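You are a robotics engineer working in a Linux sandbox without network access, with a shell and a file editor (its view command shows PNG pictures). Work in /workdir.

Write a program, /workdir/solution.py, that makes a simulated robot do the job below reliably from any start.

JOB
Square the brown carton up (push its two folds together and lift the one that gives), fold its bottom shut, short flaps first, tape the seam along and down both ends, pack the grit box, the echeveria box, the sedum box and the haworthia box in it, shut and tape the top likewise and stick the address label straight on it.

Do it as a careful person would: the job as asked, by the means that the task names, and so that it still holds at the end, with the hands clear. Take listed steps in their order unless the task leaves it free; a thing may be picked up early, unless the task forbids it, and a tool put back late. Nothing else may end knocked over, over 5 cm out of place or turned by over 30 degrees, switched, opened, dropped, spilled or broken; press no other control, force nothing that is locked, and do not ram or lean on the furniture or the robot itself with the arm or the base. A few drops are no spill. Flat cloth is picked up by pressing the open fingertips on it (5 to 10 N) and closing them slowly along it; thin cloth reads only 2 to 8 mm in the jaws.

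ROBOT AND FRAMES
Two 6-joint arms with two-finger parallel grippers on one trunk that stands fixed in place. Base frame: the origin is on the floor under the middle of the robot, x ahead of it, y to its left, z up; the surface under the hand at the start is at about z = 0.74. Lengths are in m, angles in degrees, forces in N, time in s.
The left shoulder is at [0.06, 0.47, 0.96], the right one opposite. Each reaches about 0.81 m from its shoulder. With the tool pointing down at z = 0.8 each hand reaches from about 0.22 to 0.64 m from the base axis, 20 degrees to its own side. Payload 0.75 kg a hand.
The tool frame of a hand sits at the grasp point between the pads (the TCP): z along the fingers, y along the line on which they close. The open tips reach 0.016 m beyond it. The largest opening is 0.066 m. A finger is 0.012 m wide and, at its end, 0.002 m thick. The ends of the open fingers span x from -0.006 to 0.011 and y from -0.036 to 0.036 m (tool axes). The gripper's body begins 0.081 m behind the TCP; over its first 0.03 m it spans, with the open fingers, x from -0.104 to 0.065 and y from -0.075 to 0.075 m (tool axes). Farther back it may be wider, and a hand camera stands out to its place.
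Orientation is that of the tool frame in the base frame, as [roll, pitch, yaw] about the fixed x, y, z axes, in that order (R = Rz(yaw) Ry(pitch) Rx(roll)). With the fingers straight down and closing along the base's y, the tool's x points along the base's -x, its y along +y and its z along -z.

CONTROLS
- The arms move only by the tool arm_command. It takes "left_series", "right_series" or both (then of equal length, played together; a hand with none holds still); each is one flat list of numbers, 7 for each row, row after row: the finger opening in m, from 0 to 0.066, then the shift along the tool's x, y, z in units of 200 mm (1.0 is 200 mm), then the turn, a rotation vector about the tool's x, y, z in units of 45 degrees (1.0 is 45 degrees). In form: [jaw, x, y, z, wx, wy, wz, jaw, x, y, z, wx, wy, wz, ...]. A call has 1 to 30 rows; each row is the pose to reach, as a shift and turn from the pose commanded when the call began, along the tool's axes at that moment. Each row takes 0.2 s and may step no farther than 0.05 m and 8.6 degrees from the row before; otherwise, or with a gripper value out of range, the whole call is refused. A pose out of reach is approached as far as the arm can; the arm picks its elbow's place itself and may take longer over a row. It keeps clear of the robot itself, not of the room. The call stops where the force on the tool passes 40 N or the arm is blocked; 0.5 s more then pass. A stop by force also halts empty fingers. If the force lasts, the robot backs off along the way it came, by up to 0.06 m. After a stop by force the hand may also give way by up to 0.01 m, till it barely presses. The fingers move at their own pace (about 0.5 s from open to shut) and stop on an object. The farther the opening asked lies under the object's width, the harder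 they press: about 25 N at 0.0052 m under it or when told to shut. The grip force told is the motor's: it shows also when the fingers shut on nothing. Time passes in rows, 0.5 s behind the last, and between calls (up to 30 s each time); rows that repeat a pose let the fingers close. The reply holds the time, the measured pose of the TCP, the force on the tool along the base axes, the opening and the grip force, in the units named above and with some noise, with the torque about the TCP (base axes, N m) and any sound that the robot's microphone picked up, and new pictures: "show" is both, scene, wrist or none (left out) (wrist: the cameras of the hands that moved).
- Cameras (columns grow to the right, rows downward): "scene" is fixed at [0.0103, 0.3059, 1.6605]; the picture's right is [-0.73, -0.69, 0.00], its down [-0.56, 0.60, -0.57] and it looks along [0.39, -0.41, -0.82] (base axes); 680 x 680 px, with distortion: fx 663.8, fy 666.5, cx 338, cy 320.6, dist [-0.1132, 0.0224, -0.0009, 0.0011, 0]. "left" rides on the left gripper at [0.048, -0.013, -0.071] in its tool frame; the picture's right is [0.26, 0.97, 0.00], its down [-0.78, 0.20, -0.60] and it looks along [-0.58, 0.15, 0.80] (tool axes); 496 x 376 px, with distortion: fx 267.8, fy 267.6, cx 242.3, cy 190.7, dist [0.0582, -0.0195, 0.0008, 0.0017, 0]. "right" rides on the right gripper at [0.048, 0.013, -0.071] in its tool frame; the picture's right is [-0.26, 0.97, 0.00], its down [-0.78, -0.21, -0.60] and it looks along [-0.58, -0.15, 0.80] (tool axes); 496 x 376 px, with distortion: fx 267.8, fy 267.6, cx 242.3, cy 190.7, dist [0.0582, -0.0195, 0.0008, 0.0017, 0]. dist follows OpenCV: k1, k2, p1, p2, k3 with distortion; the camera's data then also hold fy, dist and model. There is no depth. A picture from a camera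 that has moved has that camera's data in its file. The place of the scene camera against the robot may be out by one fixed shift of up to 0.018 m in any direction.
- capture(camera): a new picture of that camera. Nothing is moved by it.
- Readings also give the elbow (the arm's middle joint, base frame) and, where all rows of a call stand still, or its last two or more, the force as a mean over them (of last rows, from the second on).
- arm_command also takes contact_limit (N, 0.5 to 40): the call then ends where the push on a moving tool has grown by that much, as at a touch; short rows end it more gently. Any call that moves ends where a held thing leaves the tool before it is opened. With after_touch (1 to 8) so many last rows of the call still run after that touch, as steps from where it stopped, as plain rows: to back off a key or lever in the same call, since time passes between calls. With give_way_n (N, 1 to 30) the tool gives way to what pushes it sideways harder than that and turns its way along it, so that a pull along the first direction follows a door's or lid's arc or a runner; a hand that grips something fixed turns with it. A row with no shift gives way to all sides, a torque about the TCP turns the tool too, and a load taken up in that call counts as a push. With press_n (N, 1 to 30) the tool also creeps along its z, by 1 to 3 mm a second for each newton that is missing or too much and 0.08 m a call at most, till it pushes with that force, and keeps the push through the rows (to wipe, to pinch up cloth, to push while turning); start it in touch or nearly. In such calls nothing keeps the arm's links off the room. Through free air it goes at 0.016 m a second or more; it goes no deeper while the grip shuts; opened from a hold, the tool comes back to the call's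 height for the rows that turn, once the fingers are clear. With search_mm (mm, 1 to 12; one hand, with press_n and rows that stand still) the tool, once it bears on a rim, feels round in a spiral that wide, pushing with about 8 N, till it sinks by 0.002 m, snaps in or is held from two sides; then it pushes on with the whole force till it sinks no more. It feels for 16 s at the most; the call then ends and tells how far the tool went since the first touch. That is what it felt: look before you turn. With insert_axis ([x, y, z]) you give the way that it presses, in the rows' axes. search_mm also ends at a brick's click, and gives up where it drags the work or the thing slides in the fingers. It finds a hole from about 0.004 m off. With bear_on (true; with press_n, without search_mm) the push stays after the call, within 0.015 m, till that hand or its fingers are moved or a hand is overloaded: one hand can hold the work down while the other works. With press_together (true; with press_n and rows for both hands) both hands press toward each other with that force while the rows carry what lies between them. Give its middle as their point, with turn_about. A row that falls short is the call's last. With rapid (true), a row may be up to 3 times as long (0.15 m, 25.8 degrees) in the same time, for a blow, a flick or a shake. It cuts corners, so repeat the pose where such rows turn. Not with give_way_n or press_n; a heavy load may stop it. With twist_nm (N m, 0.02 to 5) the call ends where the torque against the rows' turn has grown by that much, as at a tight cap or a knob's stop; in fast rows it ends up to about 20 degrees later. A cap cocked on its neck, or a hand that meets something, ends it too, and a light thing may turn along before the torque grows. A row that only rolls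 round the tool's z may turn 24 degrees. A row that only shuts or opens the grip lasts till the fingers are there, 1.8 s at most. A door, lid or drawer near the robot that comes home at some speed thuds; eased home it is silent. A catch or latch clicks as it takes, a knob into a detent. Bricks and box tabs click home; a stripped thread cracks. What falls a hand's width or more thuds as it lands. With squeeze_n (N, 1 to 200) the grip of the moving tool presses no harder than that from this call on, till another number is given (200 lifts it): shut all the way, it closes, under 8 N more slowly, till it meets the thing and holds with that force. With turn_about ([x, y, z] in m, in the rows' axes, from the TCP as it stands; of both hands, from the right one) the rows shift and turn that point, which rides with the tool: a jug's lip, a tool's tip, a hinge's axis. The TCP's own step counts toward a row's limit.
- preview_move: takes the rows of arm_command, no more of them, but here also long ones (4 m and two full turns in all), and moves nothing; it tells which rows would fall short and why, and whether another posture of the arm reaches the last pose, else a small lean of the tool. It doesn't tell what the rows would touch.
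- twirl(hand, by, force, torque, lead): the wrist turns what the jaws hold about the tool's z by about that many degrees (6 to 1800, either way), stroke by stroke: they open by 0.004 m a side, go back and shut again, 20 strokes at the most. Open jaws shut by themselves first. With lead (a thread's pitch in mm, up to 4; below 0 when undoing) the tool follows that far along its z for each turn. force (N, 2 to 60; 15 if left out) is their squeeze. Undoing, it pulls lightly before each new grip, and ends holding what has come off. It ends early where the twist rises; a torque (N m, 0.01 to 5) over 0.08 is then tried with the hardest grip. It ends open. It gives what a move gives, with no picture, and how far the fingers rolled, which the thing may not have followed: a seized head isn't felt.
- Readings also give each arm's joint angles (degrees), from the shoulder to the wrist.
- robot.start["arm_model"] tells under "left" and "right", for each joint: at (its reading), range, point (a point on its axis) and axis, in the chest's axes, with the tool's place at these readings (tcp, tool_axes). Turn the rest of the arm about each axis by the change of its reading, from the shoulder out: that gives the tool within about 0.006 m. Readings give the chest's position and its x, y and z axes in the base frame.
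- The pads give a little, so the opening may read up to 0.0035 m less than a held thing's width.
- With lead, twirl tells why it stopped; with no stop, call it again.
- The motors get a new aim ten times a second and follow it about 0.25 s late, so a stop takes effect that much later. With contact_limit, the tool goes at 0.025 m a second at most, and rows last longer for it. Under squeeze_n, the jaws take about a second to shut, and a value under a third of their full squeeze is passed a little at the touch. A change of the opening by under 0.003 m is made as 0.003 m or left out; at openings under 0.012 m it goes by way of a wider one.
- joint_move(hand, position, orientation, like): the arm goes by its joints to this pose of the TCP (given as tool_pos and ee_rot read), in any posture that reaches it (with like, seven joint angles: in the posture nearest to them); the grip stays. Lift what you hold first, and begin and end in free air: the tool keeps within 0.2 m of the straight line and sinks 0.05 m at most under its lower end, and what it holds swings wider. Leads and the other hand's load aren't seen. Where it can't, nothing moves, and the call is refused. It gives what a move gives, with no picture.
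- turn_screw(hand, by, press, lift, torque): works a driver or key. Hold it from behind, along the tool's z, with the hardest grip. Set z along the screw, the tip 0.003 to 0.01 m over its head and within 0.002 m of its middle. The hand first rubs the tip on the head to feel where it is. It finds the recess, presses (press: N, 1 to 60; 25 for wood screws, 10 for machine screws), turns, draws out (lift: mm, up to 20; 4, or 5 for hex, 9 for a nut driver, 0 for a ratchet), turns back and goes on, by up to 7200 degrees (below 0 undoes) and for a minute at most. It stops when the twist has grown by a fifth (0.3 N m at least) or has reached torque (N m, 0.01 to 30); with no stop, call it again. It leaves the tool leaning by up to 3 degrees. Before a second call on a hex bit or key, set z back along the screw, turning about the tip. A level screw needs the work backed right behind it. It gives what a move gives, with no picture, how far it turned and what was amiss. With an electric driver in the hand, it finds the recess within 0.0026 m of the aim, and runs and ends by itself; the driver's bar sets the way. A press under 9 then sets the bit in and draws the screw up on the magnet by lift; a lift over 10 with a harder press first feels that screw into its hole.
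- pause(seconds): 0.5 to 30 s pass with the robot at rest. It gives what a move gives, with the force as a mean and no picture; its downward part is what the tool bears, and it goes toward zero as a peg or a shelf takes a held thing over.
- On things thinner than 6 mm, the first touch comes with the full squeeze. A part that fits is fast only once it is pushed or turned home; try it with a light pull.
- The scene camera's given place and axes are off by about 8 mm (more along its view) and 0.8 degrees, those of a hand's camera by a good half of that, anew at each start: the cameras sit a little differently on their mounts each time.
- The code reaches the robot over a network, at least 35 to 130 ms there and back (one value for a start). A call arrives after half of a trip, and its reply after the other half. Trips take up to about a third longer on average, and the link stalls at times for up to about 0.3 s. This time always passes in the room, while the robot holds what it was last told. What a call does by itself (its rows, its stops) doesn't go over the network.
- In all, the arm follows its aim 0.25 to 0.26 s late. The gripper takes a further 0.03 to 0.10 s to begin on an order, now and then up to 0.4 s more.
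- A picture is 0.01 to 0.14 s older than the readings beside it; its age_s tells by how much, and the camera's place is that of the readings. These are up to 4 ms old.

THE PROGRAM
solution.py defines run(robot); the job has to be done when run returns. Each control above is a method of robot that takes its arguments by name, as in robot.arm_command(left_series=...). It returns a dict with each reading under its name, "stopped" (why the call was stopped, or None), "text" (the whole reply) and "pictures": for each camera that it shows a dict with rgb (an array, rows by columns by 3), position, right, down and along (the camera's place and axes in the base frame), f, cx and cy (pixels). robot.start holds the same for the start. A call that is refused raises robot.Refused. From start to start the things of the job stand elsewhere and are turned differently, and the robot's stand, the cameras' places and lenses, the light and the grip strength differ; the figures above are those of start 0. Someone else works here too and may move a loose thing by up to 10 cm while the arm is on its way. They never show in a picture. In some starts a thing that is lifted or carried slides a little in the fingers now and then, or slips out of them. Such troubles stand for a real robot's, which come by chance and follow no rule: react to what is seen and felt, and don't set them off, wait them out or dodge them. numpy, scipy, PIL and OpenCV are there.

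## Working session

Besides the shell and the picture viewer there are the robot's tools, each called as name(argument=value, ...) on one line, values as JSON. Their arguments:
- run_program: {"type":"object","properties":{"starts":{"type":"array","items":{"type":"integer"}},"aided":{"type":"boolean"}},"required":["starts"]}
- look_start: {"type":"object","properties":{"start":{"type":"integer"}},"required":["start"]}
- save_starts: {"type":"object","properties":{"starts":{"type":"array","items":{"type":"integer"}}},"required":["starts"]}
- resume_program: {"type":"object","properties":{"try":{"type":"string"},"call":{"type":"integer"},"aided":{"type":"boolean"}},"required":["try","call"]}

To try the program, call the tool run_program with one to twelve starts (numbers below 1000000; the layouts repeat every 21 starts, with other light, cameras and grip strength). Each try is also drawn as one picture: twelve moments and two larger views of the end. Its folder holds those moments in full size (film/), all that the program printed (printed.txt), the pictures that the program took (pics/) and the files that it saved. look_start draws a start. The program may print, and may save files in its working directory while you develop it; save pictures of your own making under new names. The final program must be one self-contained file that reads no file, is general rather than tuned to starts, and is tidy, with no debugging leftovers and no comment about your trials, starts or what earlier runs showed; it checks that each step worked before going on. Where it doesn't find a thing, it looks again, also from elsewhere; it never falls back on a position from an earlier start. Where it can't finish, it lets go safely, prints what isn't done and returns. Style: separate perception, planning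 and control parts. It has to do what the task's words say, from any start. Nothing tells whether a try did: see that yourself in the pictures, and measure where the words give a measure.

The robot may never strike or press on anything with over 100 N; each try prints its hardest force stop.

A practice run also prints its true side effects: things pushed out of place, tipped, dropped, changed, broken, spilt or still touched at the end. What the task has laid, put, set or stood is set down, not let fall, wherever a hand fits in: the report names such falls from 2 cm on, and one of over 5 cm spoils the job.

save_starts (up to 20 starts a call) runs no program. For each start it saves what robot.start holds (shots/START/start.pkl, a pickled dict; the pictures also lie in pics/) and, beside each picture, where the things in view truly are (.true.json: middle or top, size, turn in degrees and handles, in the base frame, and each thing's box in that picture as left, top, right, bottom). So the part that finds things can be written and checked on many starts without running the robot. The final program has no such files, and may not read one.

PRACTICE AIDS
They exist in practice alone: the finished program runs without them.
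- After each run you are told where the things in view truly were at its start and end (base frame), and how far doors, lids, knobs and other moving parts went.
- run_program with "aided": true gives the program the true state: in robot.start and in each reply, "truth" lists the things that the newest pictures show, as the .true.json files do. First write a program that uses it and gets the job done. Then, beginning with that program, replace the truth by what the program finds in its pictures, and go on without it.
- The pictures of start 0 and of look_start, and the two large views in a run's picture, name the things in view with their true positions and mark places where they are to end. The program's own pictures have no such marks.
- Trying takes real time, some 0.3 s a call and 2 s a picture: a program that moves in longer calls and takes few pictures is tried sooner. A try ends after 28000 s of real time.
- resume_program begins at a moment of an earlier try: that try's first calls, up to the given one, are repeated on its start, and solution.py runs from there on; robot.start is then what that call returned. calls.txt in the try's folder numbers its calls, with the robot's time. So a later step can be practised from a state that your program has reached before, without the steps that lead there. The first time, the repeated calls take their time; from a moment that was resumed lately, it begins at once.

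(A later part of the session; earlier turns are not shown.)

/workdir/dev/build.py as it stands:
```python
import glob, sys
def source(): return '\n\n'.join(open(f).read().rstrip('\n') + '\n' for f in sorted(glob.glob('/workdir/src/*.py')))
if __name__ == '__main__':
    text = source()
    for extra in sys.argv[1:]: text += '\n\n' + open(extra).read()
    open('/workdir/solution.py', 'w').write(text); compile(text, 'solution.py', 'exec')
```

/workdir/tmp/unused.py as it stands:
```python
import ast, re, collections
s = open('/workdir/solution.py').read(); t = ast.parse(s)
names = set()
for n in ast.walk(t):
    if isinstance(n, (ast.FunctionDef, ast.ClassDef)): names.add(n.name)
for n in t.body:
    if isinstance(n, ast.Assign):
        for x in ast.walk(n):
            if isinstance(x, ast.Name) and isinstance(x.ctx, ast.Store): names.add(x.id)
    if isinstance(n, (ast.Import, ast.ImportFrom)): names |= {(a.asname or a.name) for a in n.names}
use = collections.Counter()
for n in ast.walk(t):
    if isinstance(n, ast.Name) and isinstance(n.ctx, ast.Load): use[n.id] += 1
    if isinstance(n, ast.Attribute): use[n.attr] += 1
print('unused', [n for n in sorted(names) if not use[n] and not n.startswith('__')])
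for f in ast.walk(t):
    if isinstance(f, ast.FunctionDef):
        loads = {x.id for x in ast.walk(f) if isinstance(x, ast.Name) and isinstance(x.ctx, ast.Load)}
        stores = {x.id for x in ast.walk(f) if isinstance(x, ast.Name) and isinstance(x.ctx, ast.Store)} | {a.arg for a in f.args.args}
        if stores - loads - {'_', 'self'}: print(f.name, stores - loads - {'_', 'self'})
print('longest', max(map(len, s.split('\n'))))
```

```bash
cd /workdir && cat src/5_job*
```

```text
# ----------------------------------------------------------------------------
# The job
# ----------------------------------------------------------------------------

def check(condition, trouble):
    if not condition:
        raise Failure(trouble)


class Worker:
    """Moving about, looking, and keeping track of the things."""

    def __init__(self, robot):
        self.arms = Arms(robot, Calibration())
        self.scene = Scene()

    @property
    def things(self):
        return self.scene.things

    @property
    def carton(self):
        return self.scene.carton

    @property
    def rim(self):
        return self.scene.carton.rim

    def set_flaps(self, angles):
        self.scene.carton = self.carton.with_flaps(angles)

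    def blocks(self, *without):
        unknown = [] if self.scene.table else [Block(vec(0.5, 0, 0.78), np.eye(3), vec(0.6, 1.6, 0.08))]
        return BACKDROP + unknown + self.scene.blocks(*without)

    def room(self, hand):
        return Room(self.blocks(), self.arms.spheres(OTHER[hand]))

    def idle(self, hands=HANDS):
        """Those of the hands that neither hold nor press on anything."""
        return [hand for hand in hands
                if not self.arms.load[hand].weight and not self.arms.goal(hand).push.any()]

    def reach(self, hand, way, *without, shoo=False):
        """Bring the hand to the start of the way, in the posture that follows it best.
        With `shoo`, the other hand makes room for it."""
        q, comfort = best_posture(hand, way)
        check(comfort > -9, f"the {hand} arm cannot follow its way from {np.round(way[0].p, 2)}")
        if way[0].jaw != self.arms.goal(hand).jaw:
            self.arms.grip(hand, way[0].jaw, rows=1)
        other = self.arms.spheres(OTHER[hand])
        if shoo and Room([], other).gap(*self.arms.spheres(hand, q), table=False) < 0.02:
            self.park(OTHER[hand])
        self.arms.travel(hand, q, self.blocks(*without))

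    def park(self, *hands):
        for hand in self.idle(hands or HANDS):
            if np.abs(self.arms.state[hand].q - PARKED[hand]).max() > 5:
                self.arms.travel(hand, PARKED[hand], self.blocks())

    def view_from(self, hand, goal):
        """The hand's view from a pose, in a list that is empty where there is no such pose."""
        if goal is None:
            return []
        self.reach(hand, [goal], shoo=True)
        return [self.arms.view(hand)]

    def look_at(self, target, aside=0):
        """Views of a place from the idle hands and from the scene camera."""
        views = []
        for hand in self.idle():
            room = Room(self.blocks()) if self.idle([OTHER[hand]]) else self.room(hand)
            views += self.view_from(hand, best_viewpoint(hand, target, aside, room))
        return views + [self.arms.view("scene")]

    def overview(self, turn=0):
        """Views of the whole table."""
        views = []
        for hand, x, y, azimuth, dip, distance in OVERVIEWS:
            self.park(OTHER[hand])
            goal = viewpoint(vec(x, y, TABLE), azimuth + turn, dip, distance)
            if self.idle([hand]) and merit(hand, [goal], self.room(hand)) > 0:
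                views += self.view_from(hand, goal)
        self.park()
        return views + [self.arms.view("scene")]

    def survey(self):
        """Calibrate the arms and the cameras, and find everything."""
        arms, scene, views, wide = self.arms, self.scene, [], []
        self.park()
        for hand in HANDS:
            for q in SURVEY[hand]:
                arms.travel(hand, vec(*q), self.blocks())
                views.append(arms.view(hand))
                wide.append(arms.view("scene"))
            self.park(hand)
        views += [max(wide, key=lambda view: view.free.mean())] + self.overview()
        check(arms.calibration.solve(views), "the pictures share too few features to calibrate by")
        arms.calibration.balance(views)
        for hand in HANDS:
            arms.rest_here(hand)
        scene.table = find_table(views)
        for name in ("flat", "gun", "label", *reversed(BOX_SIZES)):
            if not scene.find(name, views):
                self.search(name)

    def search(self, name):
        """Look for a thing round its last place, and then all over the table."""
        if name in self.things:
            views = self.look_at(self.things[name].centre)
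            if self.scene.find(name, self.scene.uncluttered(views), 0.13):
                return
        for turn in (0, 25, -25):
            if self.scene.find(name, self.scene.uncluttered(self.overview(turn))):
                return
        raise Failure(f"the {name} cannot be found")

    def see_carton(self, *others):
        """Find the carton as it is thought to be, or in one of the other states."""
        for aside in (0, 30, -30):
            views = self.look_at(vec(*self.carton.pose[:2], TABLE + 0.1), aside)
            cover = self.scene.cover(views)
            carton, sureness = max((find_carton(cover, carton) for carton in (self.carton, *others)),
                                   key=lambda found: cover.score(found[0].plates()))
            if sureness > 1:
                self.scene.carton = carton
                for name in self.scene.update(views):
                    with suppress(Failure):
                        self.search(name)
                return views
        raise Failure("the carton cannot be found")

    def arrive(self, ways):
        """Bring the hands to the starts of their ways, with an idle one out of the way."""
        for hand in HANDS:
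            if hand not in ways:
                self.park(hand)
        for k, (hand, way) in enumerate(ways.items()):
            self.reach(hand, way, shoo=k == 0)

    def shows_at(self, name, views):
        """The thing as the views show it at its known place; None if they do not."""
        seen, sureness = self.scene.refit(name, self.scene.uncluttered(views))
        stayed = is_near(pose_of(seen), pose_of(self.things[name]), 0.012, 5 if name == "flat" else 10)
        return seen if sureness > 1 and stayed else None

    def approach(self, name, **ways):
        """Bring the hands to their ways' starts and look at the thing from there.
        False if the thing is no longer where the ways were planned for."""
        self.arrive(ways)
        planned, cameras = self.things[name], (*HANDS, "scene") if name == "flat" else ways
        if seen := self.shows_at(name, map(self.arms.view, cameras)):
            self.things[name] = planned if name == "flat" else seen
            return True
        self.search(name)
        if not is_near(pose_of(self.things[name]), pose_of(planned), 0.008, 3 if name == "flat" else 6):
            return False
        self.arrive(ways)
        return True

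    def holds(self, hand, width):
        return width - 0.006 < self.arms.opening(hand) < min(width + 0.012, OPEN - 0.004)

    def let_go(self, hand, *way, jaw=OPEN):
        self.arms.grip(hand, jaw)
        self.arms.load[hand] = Load()
        self.arms.end_trail(hand)
        self.arms.move(**{hand: [replace(goal, jaw=jaw) for goal in way]}, speed=0.1)
        self.arms.end_trail(hand)


class BoxSteps(Worker):
    """Putting boxes aside and packing them."""
    held_box = None         # the hand, the name and the grasp

    def boxes(self):
        return [name for name in BOX_SIZES if name in self.things]

    def surround(self, hand, name, grasp):
        """Bring the open fingers down round the box; False if it is no longer there."""
        arms = self.arms
        for last in (False, True):
            if not self.approach(name, **{hand: grasp.way(self.things[name])}):
                break
            way = grasp.way(self.things[name])
            arms.move(**{hand: way}, speed=0.08)
            if arms.lag(hand)[2] > -0.012 and (last or self.shows_at(name, [arms.view(hand)])):
                return True
            arms.move(**{hand: way[0]}, speed=0.08)
        return False

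    def take_box(self, hand, name, grasp):
        """Lift the box; False if it was not where it had been, or did not stay in the fingers.
        Fingers that come at it far askew only draw it round, for a better grasp."""
        if not self.surround(hand, name, grasp):
            return False
        arms, box = self.arms, self.things[name]
        above, down = (replace(goal, jaw=0.0) for goal in grasp.way(box))
        opening = arms.grip(hand, 0.0, BOX_SQUEEZE, 6)
        if grasp.askew > 15:
            nearer = down.shifted((above.p - down.p) * vec(0.25, 0.25, 0))
            arms.move(**{hand: [nearer.shifted(0.006 * UP), nearer]}, speed=0.02)
        elif opening > box.size[1] - 0.008:
            held = grasp.held(box.size)
            arms.load[hand] = Load(1.2, held.centre, outline=held.lattice())
            self.held_box = hand, name, grasp
            arms.end_trail(hand)
            arms.move(**{hand: grasp.lift(box)}, speed=0.08)
            arms.end_trail(hand)
            if self.holds(hand, box.size[1]):
                return True
        elif abs(opening - box.size[2]) < 0.004:
            self.things[name] = on_its_side(box)
        self.held_box = None
        self.let_go(hand, above)
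        self.search(name)
        return False

    def put_box(self, way, jaw=OPEN, anyhow=False):
        """Set the held box down at the way's end, or `anyhow` where it meets something on the way.
        False if it was lost before."""
        hand, name, _ = self.held_box
        arms, way, width = self.arms, [replace(goal, jaw=0.0) for goal in way], self.things[name].size[1]
        self.reach(hand, way, name)
        if self.holds(hand, width):
            arms.move(**{hand: way[:-1]}, speed=0.1)
            if anyhow:
                arms.lower(hand, way[-1], 10)
            else:
                arms.move(**{hand: way[-1].shifted(-0.002 * UP)}, speed=0.05)
                check(arms.lag(hand)[2] > -0.015, f"the {name} box does not go down to its place")
        else:
            way = way[:1] * 2
        held, self.held_box = self.holds(hand, width), None
        self.let_go(hand, *way[-2::-1], jaw=jaw)
        return held

    def put_box_back(self):
        if self.held_box:
            _, name, grasp = self.held_box
            self.put_box(grasp.way(self.things[name]), anyhow=True)

    def transfer(self, name, spots, obstacles):
        """Take a box to the best of the rated spots; False if no hand can."""
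        plan = best_transfer(self.things[name], spots, Room(obstacles))
        if plan is not None and self.take_box(plan[0], name, plan[1]):
            if self.put_box(plan[1].settled().way(plan[2])):
                self.things[name] = plan[2]
            else:
                self.search(name)
        return plan is not None

    def put_one_aside(self, area):
        """Take one box out of the area, or from where the carton will bar it; False if none is there."""
        later = Carton("upright", pose_of(WORK_PLACE), 0, SPREAD_FLAPS).plates()
        for name in self.boxes():
            box, others = self.things[name], self.blocks(name, "flat", "carton")
            if (clash(area, [box], 0.005)
                    or not any(rated_grasps(hand, box, MOVING_GRASPS, Room(others + later))
                               for hand in HANDS)):
                for barred in (self.blocks(name, "flat") + area + later, self.blocks(name) + [box]):
                    if self.transfer(name, spare_spots(box, self.scene.table, Room(barred)),
                                     self.blocks(name)):
                        return True
        return False

    def make_way(self, box):
        """Look at the boxes anew, and put aside the one nearest to this place; False if no hand can."""
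        for other in self.boxes():
            self.search(other)
        barred = Room(self.blocks() + [replace(box, size=box.size + 0.1)])
        nearest = sorted(self.boxes(), key=lambda other: norm(self.things[other].centre - box.centre))
        return any(self.transfer(other, spare_spots(self.things[other], self.scene.table, barred),
                                 self.blocks(other)) for other in nearest)

    def clear(self, area):
        for _ in range(6):
            if not clash(area, [self.things[name] for name in self.boxes()], 0.005):
                return
            self.put_one_aside(area)
        raise Failure("a box stays in the way")

    def hand_over(self, name):
        """Bring a box to where the right hand can pack it, or a step nearer to that."""
        box, others, table = self.things[name], self.blocks(name), self.scene.table
        spots = handover_spots(box.size, table, Room(others))
        if not spots:
            self.see_carton()
            check(self.make_way(standing_at(HANDOVER_PLACE, box.size)), "there is no room beside the carton")
        elif not self.transfer(name, spots, others):
            check(self.transfer(name, spare_spots(box, table, Room(others + [box])), others)
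                  or self.make_way(box), f"no hand can take the {name} box")

    def pack(self, name):
        for _ in range(6):
            box, others = self.things[name], self.blocks(name)
            grasps = rated_grasps("right", box, PACKING_GRASPS, Room(others))
            if not grasps:
                self.hand_over(name)
            elif self.take_box("right", name, grasps[0][1]):
                way = packing_way(self.rim, list(BOX_SIZES).index(name), grasps[0][1].held(box.size))
                if self.is_packed(name, self.put_box(way, box.size[1] + 0.008)):
                    del self.things[name]
                    return
        raise Failure(f"the {name} box could not be packed")

    def is_packed(self, name, set_down):
        """Whether the box shows in the carton, or was set down there and shows nowhere else."""
        above = viewpoint(self.rim.at(0, 0, -0.05), self.rim.yaw + 90, 82, 0.28, 24)
        if (box_share(self.arms.view("right"), name, self.rim) > 0.42
                or box_share(*self.view_from("right", above), name, self.rim) > 0.42):
            return True
        try:
            self.search(name)
        except Failure:
            check(set_down, f"the {name} box is lost")
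            return True
        return False


class CartonSteps(BoxSteps):
    """Squaring, folding and turning the carton."""
    base = None             # where its lower wall lay when it opened

    def begin(self, **ways):
        """Bring the hands to the starts of their ways, and see that the carton has stayed."""
        self.arrive(ways)
        planned = self.carton.pose
        cover = self.scene.cover([self.arms.view(name) for name in (*ways, "scene")])
        seen, sureness = find_carton(cover, self.carton, rigid=True)
        if sureness < 1 or not is_near(seen.pose, planned, 0.012, 5):
            self.see_carton()
            check(is_near(self.carton.pose, planned, 0.008, 4), "the carton has moved")
            self.arrive(ways)
< truncated lines 335-441 >
...n(**ways)
        self.arms.move(**ways, speed=0.04, spin=15)
        self.scene.carton = replace(self.carton, pose=place)
        self.see_carton()
        check(is_near(self.carton.pose, place, 0.025, 10), "the carton is not at the work place")

    def fold_short_flaps(self):
        if max(self.carton.flaps[FAR], self.carton.flaps[NEAR]) > 30:
            return
        self.centre_carton()
        arms, ways = self.arms, {hand: short_flap_way(self.rim, hand) for hand in HANDS}
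        self.begin(**ways)
        arms.move(**{hand: ways[hand][1] for hand in HANDS})
        arms.move(**{hand: ways[hand][2:-3] for hand in HANDS}, speed=0.06)
        arms.pause(10)
        arms.move(**{hand: ways[hand][-3:] for hand in HANDS}, speed=0.06)
        unfolded = self.carton
        self.scene.carton = replace(unfolded.with_flaps({RIGHT: 75, LEFT: 75}), least=(55, -60, 55, -60))
        cover = self.scene.cover(self.see_carton())
        if max(cover.upright_share(self.carton, side) for side in (RIGHT, LEFT)) > 0.5:
            self.scene.carton = replace(unfolded, pose=self.carton.pose)
            raise Failure("a short flap still stands up")

    def fold_far_flap(self):
        """Ends with the left hand holding that flap over the short ones."""
        arms, rim, start = self.arms, self.rim, self.carton.flaps[FAR]
        enter = [flap_pinch(rim, start, 0.05, back) for back in (0.07, 0)]
        fold = [flap_pinch(rim, angle, 0.0) for angle in np.linspace(start, 39, 5)]
        further = [flap_pinch(rim, angle, 0.0) for angle in (52, 65)]
        wedge = wedge_way(rim)[:3 if max(start, self.carton.flaps[NEAR]) < 30 else 1]
        self.begin(left=enter + fold + further, right=wedge)
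        arms.move(left=enter, speed=0.06)
        arms.move(right=wedge, speed=0.06)
        check(arms.grip("left", 0.0) > 0.001, "the fingers have missed the far flap")
        arms.move(left=fold, speed=0.04, spin=20)
        arms.move(right=wedge[::-1], speed=0.08)
        arms.move(left=further, speed=0.04, spin=20)
        self.set_flaps({FAR: 65})

    def fold_near_flap(self):
        """Ends with the right hand holding that flap down, and the left one free."""
        arms, rim, pinch = self.arms, self.rim, self.arms.goal("left")
        braced = not self.idle(["left"])
        near = near_flap_way(rim, min(self.carton.flaps[NEAR], 55), braced)
        self.reach("right", near, shoo=True)
        arms.move(right=near[1])
        if braced:
            arms.move(right=near[2:-1], left=[against(pinch, goal) for goal in near[2:-1]], speed=0.05)
            arms.move(left=flap_pinch(rim, 42, 0.0), spin=20)
            self.let_go("left", flap_pinch(rim, 42, 0.02, 0.07), jaw=0.02)
        else:
            arms.move(right=near[2:-1], speed=0.05)
        self.set_flaps({FAR: 40, NEAR: 90})
        return near[-1]

    def fold_long_flaps(self):
        """Ends with the left hand holding both flaps down."""
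        arms = self.arms
        self.centre_carton()
        if min(self.carton.flaps[FAR], self.carton.flaps[NEAR]) < 30:
            self.fold_far_flap()
        away, press = self.fold_near_flap(), seam_press_way(self.rim)
        self.reach("left", press + steady_way(self.rim), shoo=True)
        arms.move(left=press, speed=0.08)
        arms.move(right=away)
        self.set_flaps(dict.fromkeys(range(4), 90))
        views = self.look_at(self.rim.at(0, 0, -0.03))
        flaps = find_carton(self.scene.cover(views), self.carton, rigid=self.carton.taped)[0].flaps
        check(abs(arms.lag("left")[2]) < 0.012 and min(flaps[FAR], flaps[NEAR]) > 70,
              "the flaps do not lie flat")
        seen, sureness = find_carton(self.scene.cover(views + [arms.view("left")]), self.carton, rigid=True)
        self.scene.carton = replace(seen if sureness > 1 else self.carton, least=(45,) * 4)

    def turn_over(self):
        if self.carton.stance != "bottom up":
            return
        self.centre_carton()
        self.clear(WORK_AREA)
        ways, before = turning_ways(self.rim, WORK_PLACE), self.carton
        self.begin(**{hand: [goal for way in ways.values() for goal in way[hand]] for hand in HANDS})
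        for name, way in ways.items():
            self.arms.move(**way, speed=0.025 if name in ("clamp", "down") else 0.07, spin=30)
        self.scene.carton = Carton("upright", pose_of(WORK_PLACE))
        views = self.see_carton()
        if tape_share(views, self.rim, -1, np.linspace(0.065, 0.085, 4)) == 0:
            self.scene.carton = replace(before, pose=self.carton.pose)
            raise Failure("the carton has not turned over")

    def spread_flaps(self):
        self.centre_carton()
        arms, ways = self.arms, {hand: spreading_way(self.rim, hand) for hand in HANDS}
        self.begin(**ways)
        arms.move(**{hand: ways[hand][1] for hand in HANDS}, speed=0.08)
        arms.lead(6, **{hand: ways[hand][2:-2] for hand in HANDS})
        arms.pause(5)
        arms.move(**{hand: ways[hand][-2:] for hand in HANDS}, speed=0.06)
        self.scene.carton = replace(self.carton, flaps=SPREAD_FLAPS)
        self.see_carton()
        check(is_near(self.carton.pose, pose_of(WORK_PLACE), 0.045, 15), "the carton has slid round")
        check(self.carton.flaps[FAR] < -13 and self.carton.flaps[NEAR] < -25, "a long flap still stands up")


class SealingSteps(CartonSteps):
    """Taping and labelling."""
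    held_gun = None         # in the tool's axes
    gun_home = None

    def take_gun(self):
        arms = self.arms
        for _ in range(4):
            if self.approach("gun", right=gun_lift(gun_grip(self.things["gun"]))[::-1]):
                up = gun_lift(gun_grip(self.things["gun"]))
                arms.move(right=up[::-1], speed=0.08)
                arms.grip("right", 0.0, rows=5)
                if self.holds("right", 0.022):
                    break
                self.let_go("right", *up[1:], jaw=0.045)
                self.search("gun")
        else:
            raise Failure("the fingers do not get hold of the tape gun")
        self.gun_home = self.gun_home or self.things["gun"]
        self.hold_gun(gripped_gun())
        arms.end_trail("right")
        arms.move(right=[replace(goal, jaw=0.0) for goal in up], speed=0.04)

    def hold_gun(self, held):
        self.held_gun = held
        outline = np.vstack([block.lattice(0.07) for block in gun_blocks(held)])
        self.arms.load["right"] = Load(GUN_WEIGHT, held.at(*GUN_CENTRE), held.at(*ROLLER), outline)

    def check_gun(self):
        if not self.holds("right", 0.022):
            self.held_gun, self.arms.load["right"] = None, Load()
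            raise Failure("the tape gun has left the hand")

    def see_held_gun(self):
        """Hold the gun up beside the carton and see how it sits in the fingers."""
        self.check_gun()
        self.arms.glide("right", gun_goal(self.held_gun, self.rim, *TAPING["bring"][0]), self.blocks("gun"))
        self.check_gun()
        views = [self.arms.view(name) for name in ("left", "scene")]
        held, sureness = find_held_gun(views, self.arms.pose("right"), gripped_gun())
        if sureness > 1:
            self.hold_gun(held)

    def roll(self, lane, stretch, speed=0.04):
        self.arms.move(right=gun_way(self.held_gun, lane, *TAPING[stretch]), speed=speed, spin=20)
        self.check_gun()

    def roll_and_feel(self, lane, stretch):
        """Roll, and return the lane as it lies by the face that the roller has come to press on."""
        self.roll(lane, stretch)
        goal, moved = self.arms.goal("right"), 0.0
        along = unit(goal.push)
        for _ in range(3):
            step = np.clip(moved - self.arms.lag("right") @ along, -0.015, 0.02) - moved
            if abs(step) < 0.002:
                break
            moved += step
            self.arms.move(right=replace(goal, p=goal.p + moved * along), speed=0.03)
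        self.check_roller()
        return replace(lane, centre=lane.centre + moved * along)

    def put_gun_back(self):
        if self.held_gun is None:
            return
        self.check_gun()
        arms, up = self.arms, gun_lift(replace(gun_grip(self.gun_home), jaw=0.0))
        for goal in (gun_goal(self.held_gun, self.rim, *TAPING["bring"][0]), up[-1]):
            arms.glide("right", goal, self.blocks("gun"))
        arms.move(right=up[:0:-1], speed=0.06)
        arms.lower("right", up[0].shifted(0.002 * UP))
        self.check_gun()
        self.let_go("right", *up[1:], jaw=0.045)
        self.things["gun"], self.gun_home, self.held_gun = self.gun_home, None, None

    def check_roller(self):
        check(norm(self.arms.lag("right")) < 0.013, "the gun's roller has left its way")

    def roll_tape(self):
        """Begins with the left hand holding the flaps down."""
        arms, rim = self.arms, self.rim
        pressed, steady = arms.goal("left"), steady_way(rim)
        self.roll(rim, "bring", 0.12)
        lane = self.roll_and_feel(rim, "start")
        lane = self.roll_and_feel(lane, "climb")
        self.roll(lane, "first half")
        self.check_roller()
        arms.move(left=[pressed.shifted(0.02 * UP), pressed.shifted(rim.way(-0.02, 0.06, 0.03), jaw=0.0)]
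                  + steady, speed=0.08)
        arms.leave_by("left", 0.04 * UP)
        lane = self.roll_and_feel(lane, "second half")
        for deeper in (0, 0.005):
            arms.heard = ""
            self.roll(replace(lane, centre=lane.at(deeper, 0, 0)), "descend", 0.025)
            if "rip" in arms.heard:
                break
        arms.heard = ""
        self.roll(lane, "cut")
        if "snap" not in arms.heard:
            self.roll(lane, "cut deeper")
        self.scene.carton = replace(self.carton, taped=True)
        self.roll(lane, "leave", 0.1)
        arms.move(left=steady[::-1], speed=0.08)
        arms.trail.clear()

    def bare_stretch(self):
        """Look where tape is missing; None if nowhere."""
        views = self.see_carton()
        views += self.view_from("right", end_viewpoint(self.rim, self.room("right")))
        for end, where in ((0, "along the seam"), (-1, "down the left end"), (1, "down the right end")):
            share = tape_share(views, self.rim, end)
            if share is not None and share <= 0.7:
                return where
        return None

    def seal(self):
        if self.carton.taped and not self.bare_stretch():
            return
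        self.fold_long_flaps()
        self.take_gun()
        self.see_held_gun()
        try:
            self.roll_tape()
        except Failure:
            self.arms.leave_by("right", 0.08 * UP)
            raise
        self.put_gun_back()
        where = self.bare_stretch()
        check(not where, f"the tape does not run {where}")

    def take_label(self):
        """Peel the label off; returns the ways to go on by."""
        arms, room = self.arms, Room(self.blocks("label", "feeder", "carton"))
        self.park("right")
        self.search("label")
        self.park("right")
        ways = max((label_ways(self.things["label"], self.rim, roll, twist)
                    for twist in (0, -10, -20, -30, -40) for roll in (-90, 90)),
                   key=lambda ways: min(merit("left", sum(ways.values(), []), room), 0.5))
        self.reach("left", sum(ways.values(), []))
        arms.move(left=ways["enter"], speed=0.06)
        arms.grip("left", 0.0, rows=5)
        arms.move(left=ways["peel"], speed=0.04)
        return ways

    def stick_label(self):
        self.centre_carton()
        arms, ways, rim = self.arms, self.take_label(), self.rim
        arms.move(left=ways["bring"], speed=0.08)
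        arms.move(left=ways["lay"], speed=0.03)
        self.reach("right", [label_press(rim, 0.03, 0.03, rise=0.06), label_press(rim, -0.04, 0.03)])
        arms.move(right=[label_press(rim, 0.03, 0.03, rise=0.01), label_press(rim, 0.03, 0.03)], speed=0.05)
        arms.move(left=ways["leave"], speed=0.03)
        arms.end_trail("left")
        arms.move(right=[label_press(rim, x, 0.03, rise=rise) for x, rise in
                         ((0.03, 0.012), (0, 0.012), (0, 0), (0, 0.012), (-0.038, 0.012), (-0.038, 0),
                          (-0.038, 0.06))], speed=0.05)
        views, rim = self.see_carton(), self.rim
        label, sureness = find_label(views, poses_round(rim.at(0, LABEL_SIDE, 0), 0.04, 0.005,
                                                        rim.yaw - 90 + np.arange(-30, 31, 5)),
                                     rim.centre[2] + CARD - TABLE)
        check(sureness > 1, "the label is not on the carton")
        if abs(wrap(label.yaw - rim.yaw, 180)) < 80:
            print("The label sits askew.")


class Job(SealingSteps):
    """The steps in their order, each tried again where it fails."""

    def steps(self):
        return [("find the things", self.survey),
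                ("square the carton up", self.square),
                ("stand it bottom up", self.stand),
                ("fold the short bottom flaps", self.fold_short_flaps),
                ("shut and tape the bottom", self.seal),
                ("turn the carton over", self.turn_over),
                ("spread the top flaps", self.spread_flaps),
                *((f"pack the {name} box", partial(self.pack, name)) for name in BOX_SIZES),
                ("see where the carton stands", self.see_carton),
                ("fold the short top flaps", self.fold_short_flaps),
                ("shut and tape the top", self.seal),
                ("stick the label on", self.stick_label),
                ("take the hands away", self.park)]

    def withdraw(self):
        """Back out of whatever the hands are at, and put back what they hold."""
        for action in (self.arms.retrace, self.put_box_back, self.put_gun_back, self.park):
            try:
                action()
            except Exception as failure:
                print(f"While backing out, {failure}.")

    def review(self):
        """See how things stand after a failure, with empty hands."""
        self.put_box_back()
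        self.put_gun_back()
        if self.carton:
            stood = Carton("bottom up", pose_of(WORK_PLACE), self.carton.skew)
            self.see_carton(*[stood] * (self.carton.stance == "lying"))
        elif "flat" in self.things:
            self.search("flat")
        if self.gun_home:
            self.search("gun")

    def attempt(self, what, step, tries=6):
        for k in range(tries):
            self.arms.trail.clear()
            try:
                if k:
                    self.review()
                step()
                return True
            except Exception as failure:
                print(f"Could not {what}: {failure}.")
                self.withdraw()
        return False


def run(robot):
    job = Job(robot)
    steps = job.steps()
    while steps and job.attempt(*steps[0]):
        del steps[0]
    print("Not done: " + "; ".join(what for what, _ in steps) + "." if steps else "The job is done.")
```

```bash
cd /workdir && sed -n 333,445p src/5_job*
```

```text
            check(is_near(self.carton.pose, planned, 0.008, 4), "the carton has moved")
            self.arrive(ways)

    def place_flat(self):
        """Clear the table's middle and draw the flat carton there."""
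        effort = 0.02
        for _ in range(12):
            flat = self.things["flat"]
            place = squaring_place(flat, gun_blocks(self.things["gun"]) + [feeder_of(self.things["label"])],
                                   [self.things[name] for name in self.boxes()], effort)
            if place is None:
                break
            if self.put_one_aside(squaring_lane(lower_wall(place)) + slide_track(flat, place) + WORK_AREA):
                continue
            if place is flat:
                return
            ways = sliding_ways(flat, place, Room(self.blocks("flat")))
            if self.approach("flat", **ways):
                for part, speed in ((slice(2), 0.1), (slice(2, 6), 0.03), (slice(6, 7), 0.1)):
                    self.arms.move(**{hand: way[part] for hand, way in ways.items()}, speed=speed, spin=12)
                self.things["flat"], effort = place, 2 * effort
                self.search("flat")
        raise Failure("there is no room to square the carton")

    def open_flat(self, jaw, force):
        """Push the folds together and lift the right one, if it gives."""
        arms = self.arms
        self.place_flat()
        base = lower_wall(self.things["flat"])
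        legs = pushing_legs(base, jaw)
        whole = legs + [lifting_leg(base, jaw, (20, 55, 90)), dict(right=overbending_ways(base)[0])]
        if not self.approach("flat", **{hand: goals_of(whole, hand) for hand in HANDS}):
            return
        arms.perform(legs)
        tips = [(arms.pose(hand).tip - base.centre) @ base.R for hand in HANDS]
        base = self.base = replace(base, centre=base.at((tips[0][0] + tips[1][0] - WIDTH) / 2, 0, 0))
        span = norm(tips[1] - tips[0])
        if span > FLAT[0] - 0.008:
            arms.move(**lifting_leg(base, jaw, (5, 6, 6.5, 7, 12, 20, 28), force))
        if 0.006 < span - norm(arms.pose("right").tip - arms.pose("left").tip) < 0.035:
            del self.things["flat"]
            self.raise_fold(base, 34)
        else:
            arms.move(left=fold_stop(base, 0, jaw), right=fold_pusher(base, 0.27, 0.012, 0), speed=0.03)
            arms.move(right=[fold_pusher(base, 0.285, z, 0) for z in (0.012, 0.09)], speed=0.06)
            arms.move(left=leaving_stop(arms.goal("left"), base), speed=0.08)
            self.search("flat")

    def raise_fold(self, base, start):
        """Begins with the hands at the folds and the carton open to the angle `start`."""
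        arms, (bend, off) = self.arms, overbending_ways(base)
        self.scene.carton = Carton("lying", pose_of(base))
        angles = [start] + [angle for angle in (40, 48, 55, 60, 70, 78, 84, 90, 93) if angle > start]
        arms.move(**lifting_leg(base, arms.goal("left").jaw, angles))
        arms.move(left=leaving_stop(arms.goal("left"), base), speed=0.05)
        self.park("left")
        arms.move(right=bend, speed=0.03)
        arms.pause(12)
        arms.move(right=off, speed=0.04)
        arms.end_trail("right")
        self.see_carton()

    def reopen(self):
        """Raise the fold of a carton that has sagged back."""
        seen = standing_at(self.carton.pose, np.zeros(3))
        seen = replace(seen, centre=seen.at(WIDTH / 2 * sin(self.carton.skew), 0, 0))
        back = np.clip((self.base.centre - seen.centre) @ seen.R[:, 0], 0, 0.12)
        base, start = replace(seen, centre=seen.at(back, 0, 0)), min(84 + self.carton.skew, 75)
        self.clear(squaring_lane(seen))
        legs = catching_legs(seen, base, start)
        whole = legs + [lifting_leg(base, 0.0037, (start, 90)), dict(right=overbending_ways(base)[0])]
        self.begin(**{hand: goals_of(whole, hand) for hand in HANDS})
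        self.arms.perform(legs)
        self.raise_fold(base, start)

    def square(self):
        for jaw, force in ((0.0037, 15), (0.003, 20), (0.0045, 20), (0.0037, 22)):
            if self.carton is None:
                self.open_flat(jaw, force)
        check(self.carton, "the flat carton does not open")
        if self.carton.skew < -7:
            self.reopen()
        check(abs(self.carton.skew) < 10, "the carton is not square")

    def stand(self):
        if self.carton.stance != "lying":
            return
        self.clear(WORK_AREA)
        arms, lying = self.arms, self.carton
        enter, carry, leave = standing_ways(self.rim, WORK_PLACE)
        self.begin(right=enter + carry + leave)
        arms.move(right=enter[1:], speed=0.08)
        check(arms.grip("right", 0.0) > 0.001, "the fingers have missed the carton's wall")
        arms.move(right=carry[:-1], speed=0.08, spin=25)
        arms.move(right=carry[-1], speed=0.03)
        self.scene.carton = Carton("bottom up", pose_of(WORK_PLACE), lying.skew)
        self.let_go("right", *leave, jaw=0.03)
        self.see_carton(lying)
        check(self.carton.stance != "lying", "the carton does not stand")

    def centre_carton(self):
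        """Slide the standing carton back to the work place, if it has left that."""
        place = pose_of(WORK_PLACE)
        if is_near(self.carton.pose, place, 0.022, 8):
            return
        self.clear(WORK_AREA)
        ways = {hand: shifting_way(hand, self.carton.pose, place, Room(self.blocks("carton")))
                for hand in HANDS}
        self.begin(**ways)
        self.arms.move(**ways, speed=0.04, spin=15)
        self.scene.carton = replace(self.carton, pose=place)
        self.see_carton()
        check(is_near(self.carton.pose, place, 0.025, 10), "the carton is not at the work place")
```

```bash
cd /workdir && cat tmp/e.py && time ./go 19 6
```

```text
def trial(robot):
    DEV.tries = 4
    flow(dev_new(robot))
   MOCK: arms 19 mm apart after call 447
811 ALL DONE
811 end at call 811 real 27 s
dry run ok, calls up to 811
real	0m28.050s
user	0m28.327s
sys	0m0.378s
```

```bash
cd /workdir && python3 dev/build.py && python3 tmp/unused.py; wc -l solution.py; tail -8 solution.py; grep -n "DEV\|truth" solution.py | head; cp solution.py old/solution_083.py; rm -rf old/src_083; cp -r src old/src_083
```

```text
unused ['run']
longest 109
2828 solution.py


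def run(robot):
    job = Job(robot)
    steps = job.steps()
    while steps and job.attempt(*steps[0]):
        del steps[0]
    print("Not done: " + "; ".join(what for what, _ in steps) + "." if steps else "The job is done.")
```

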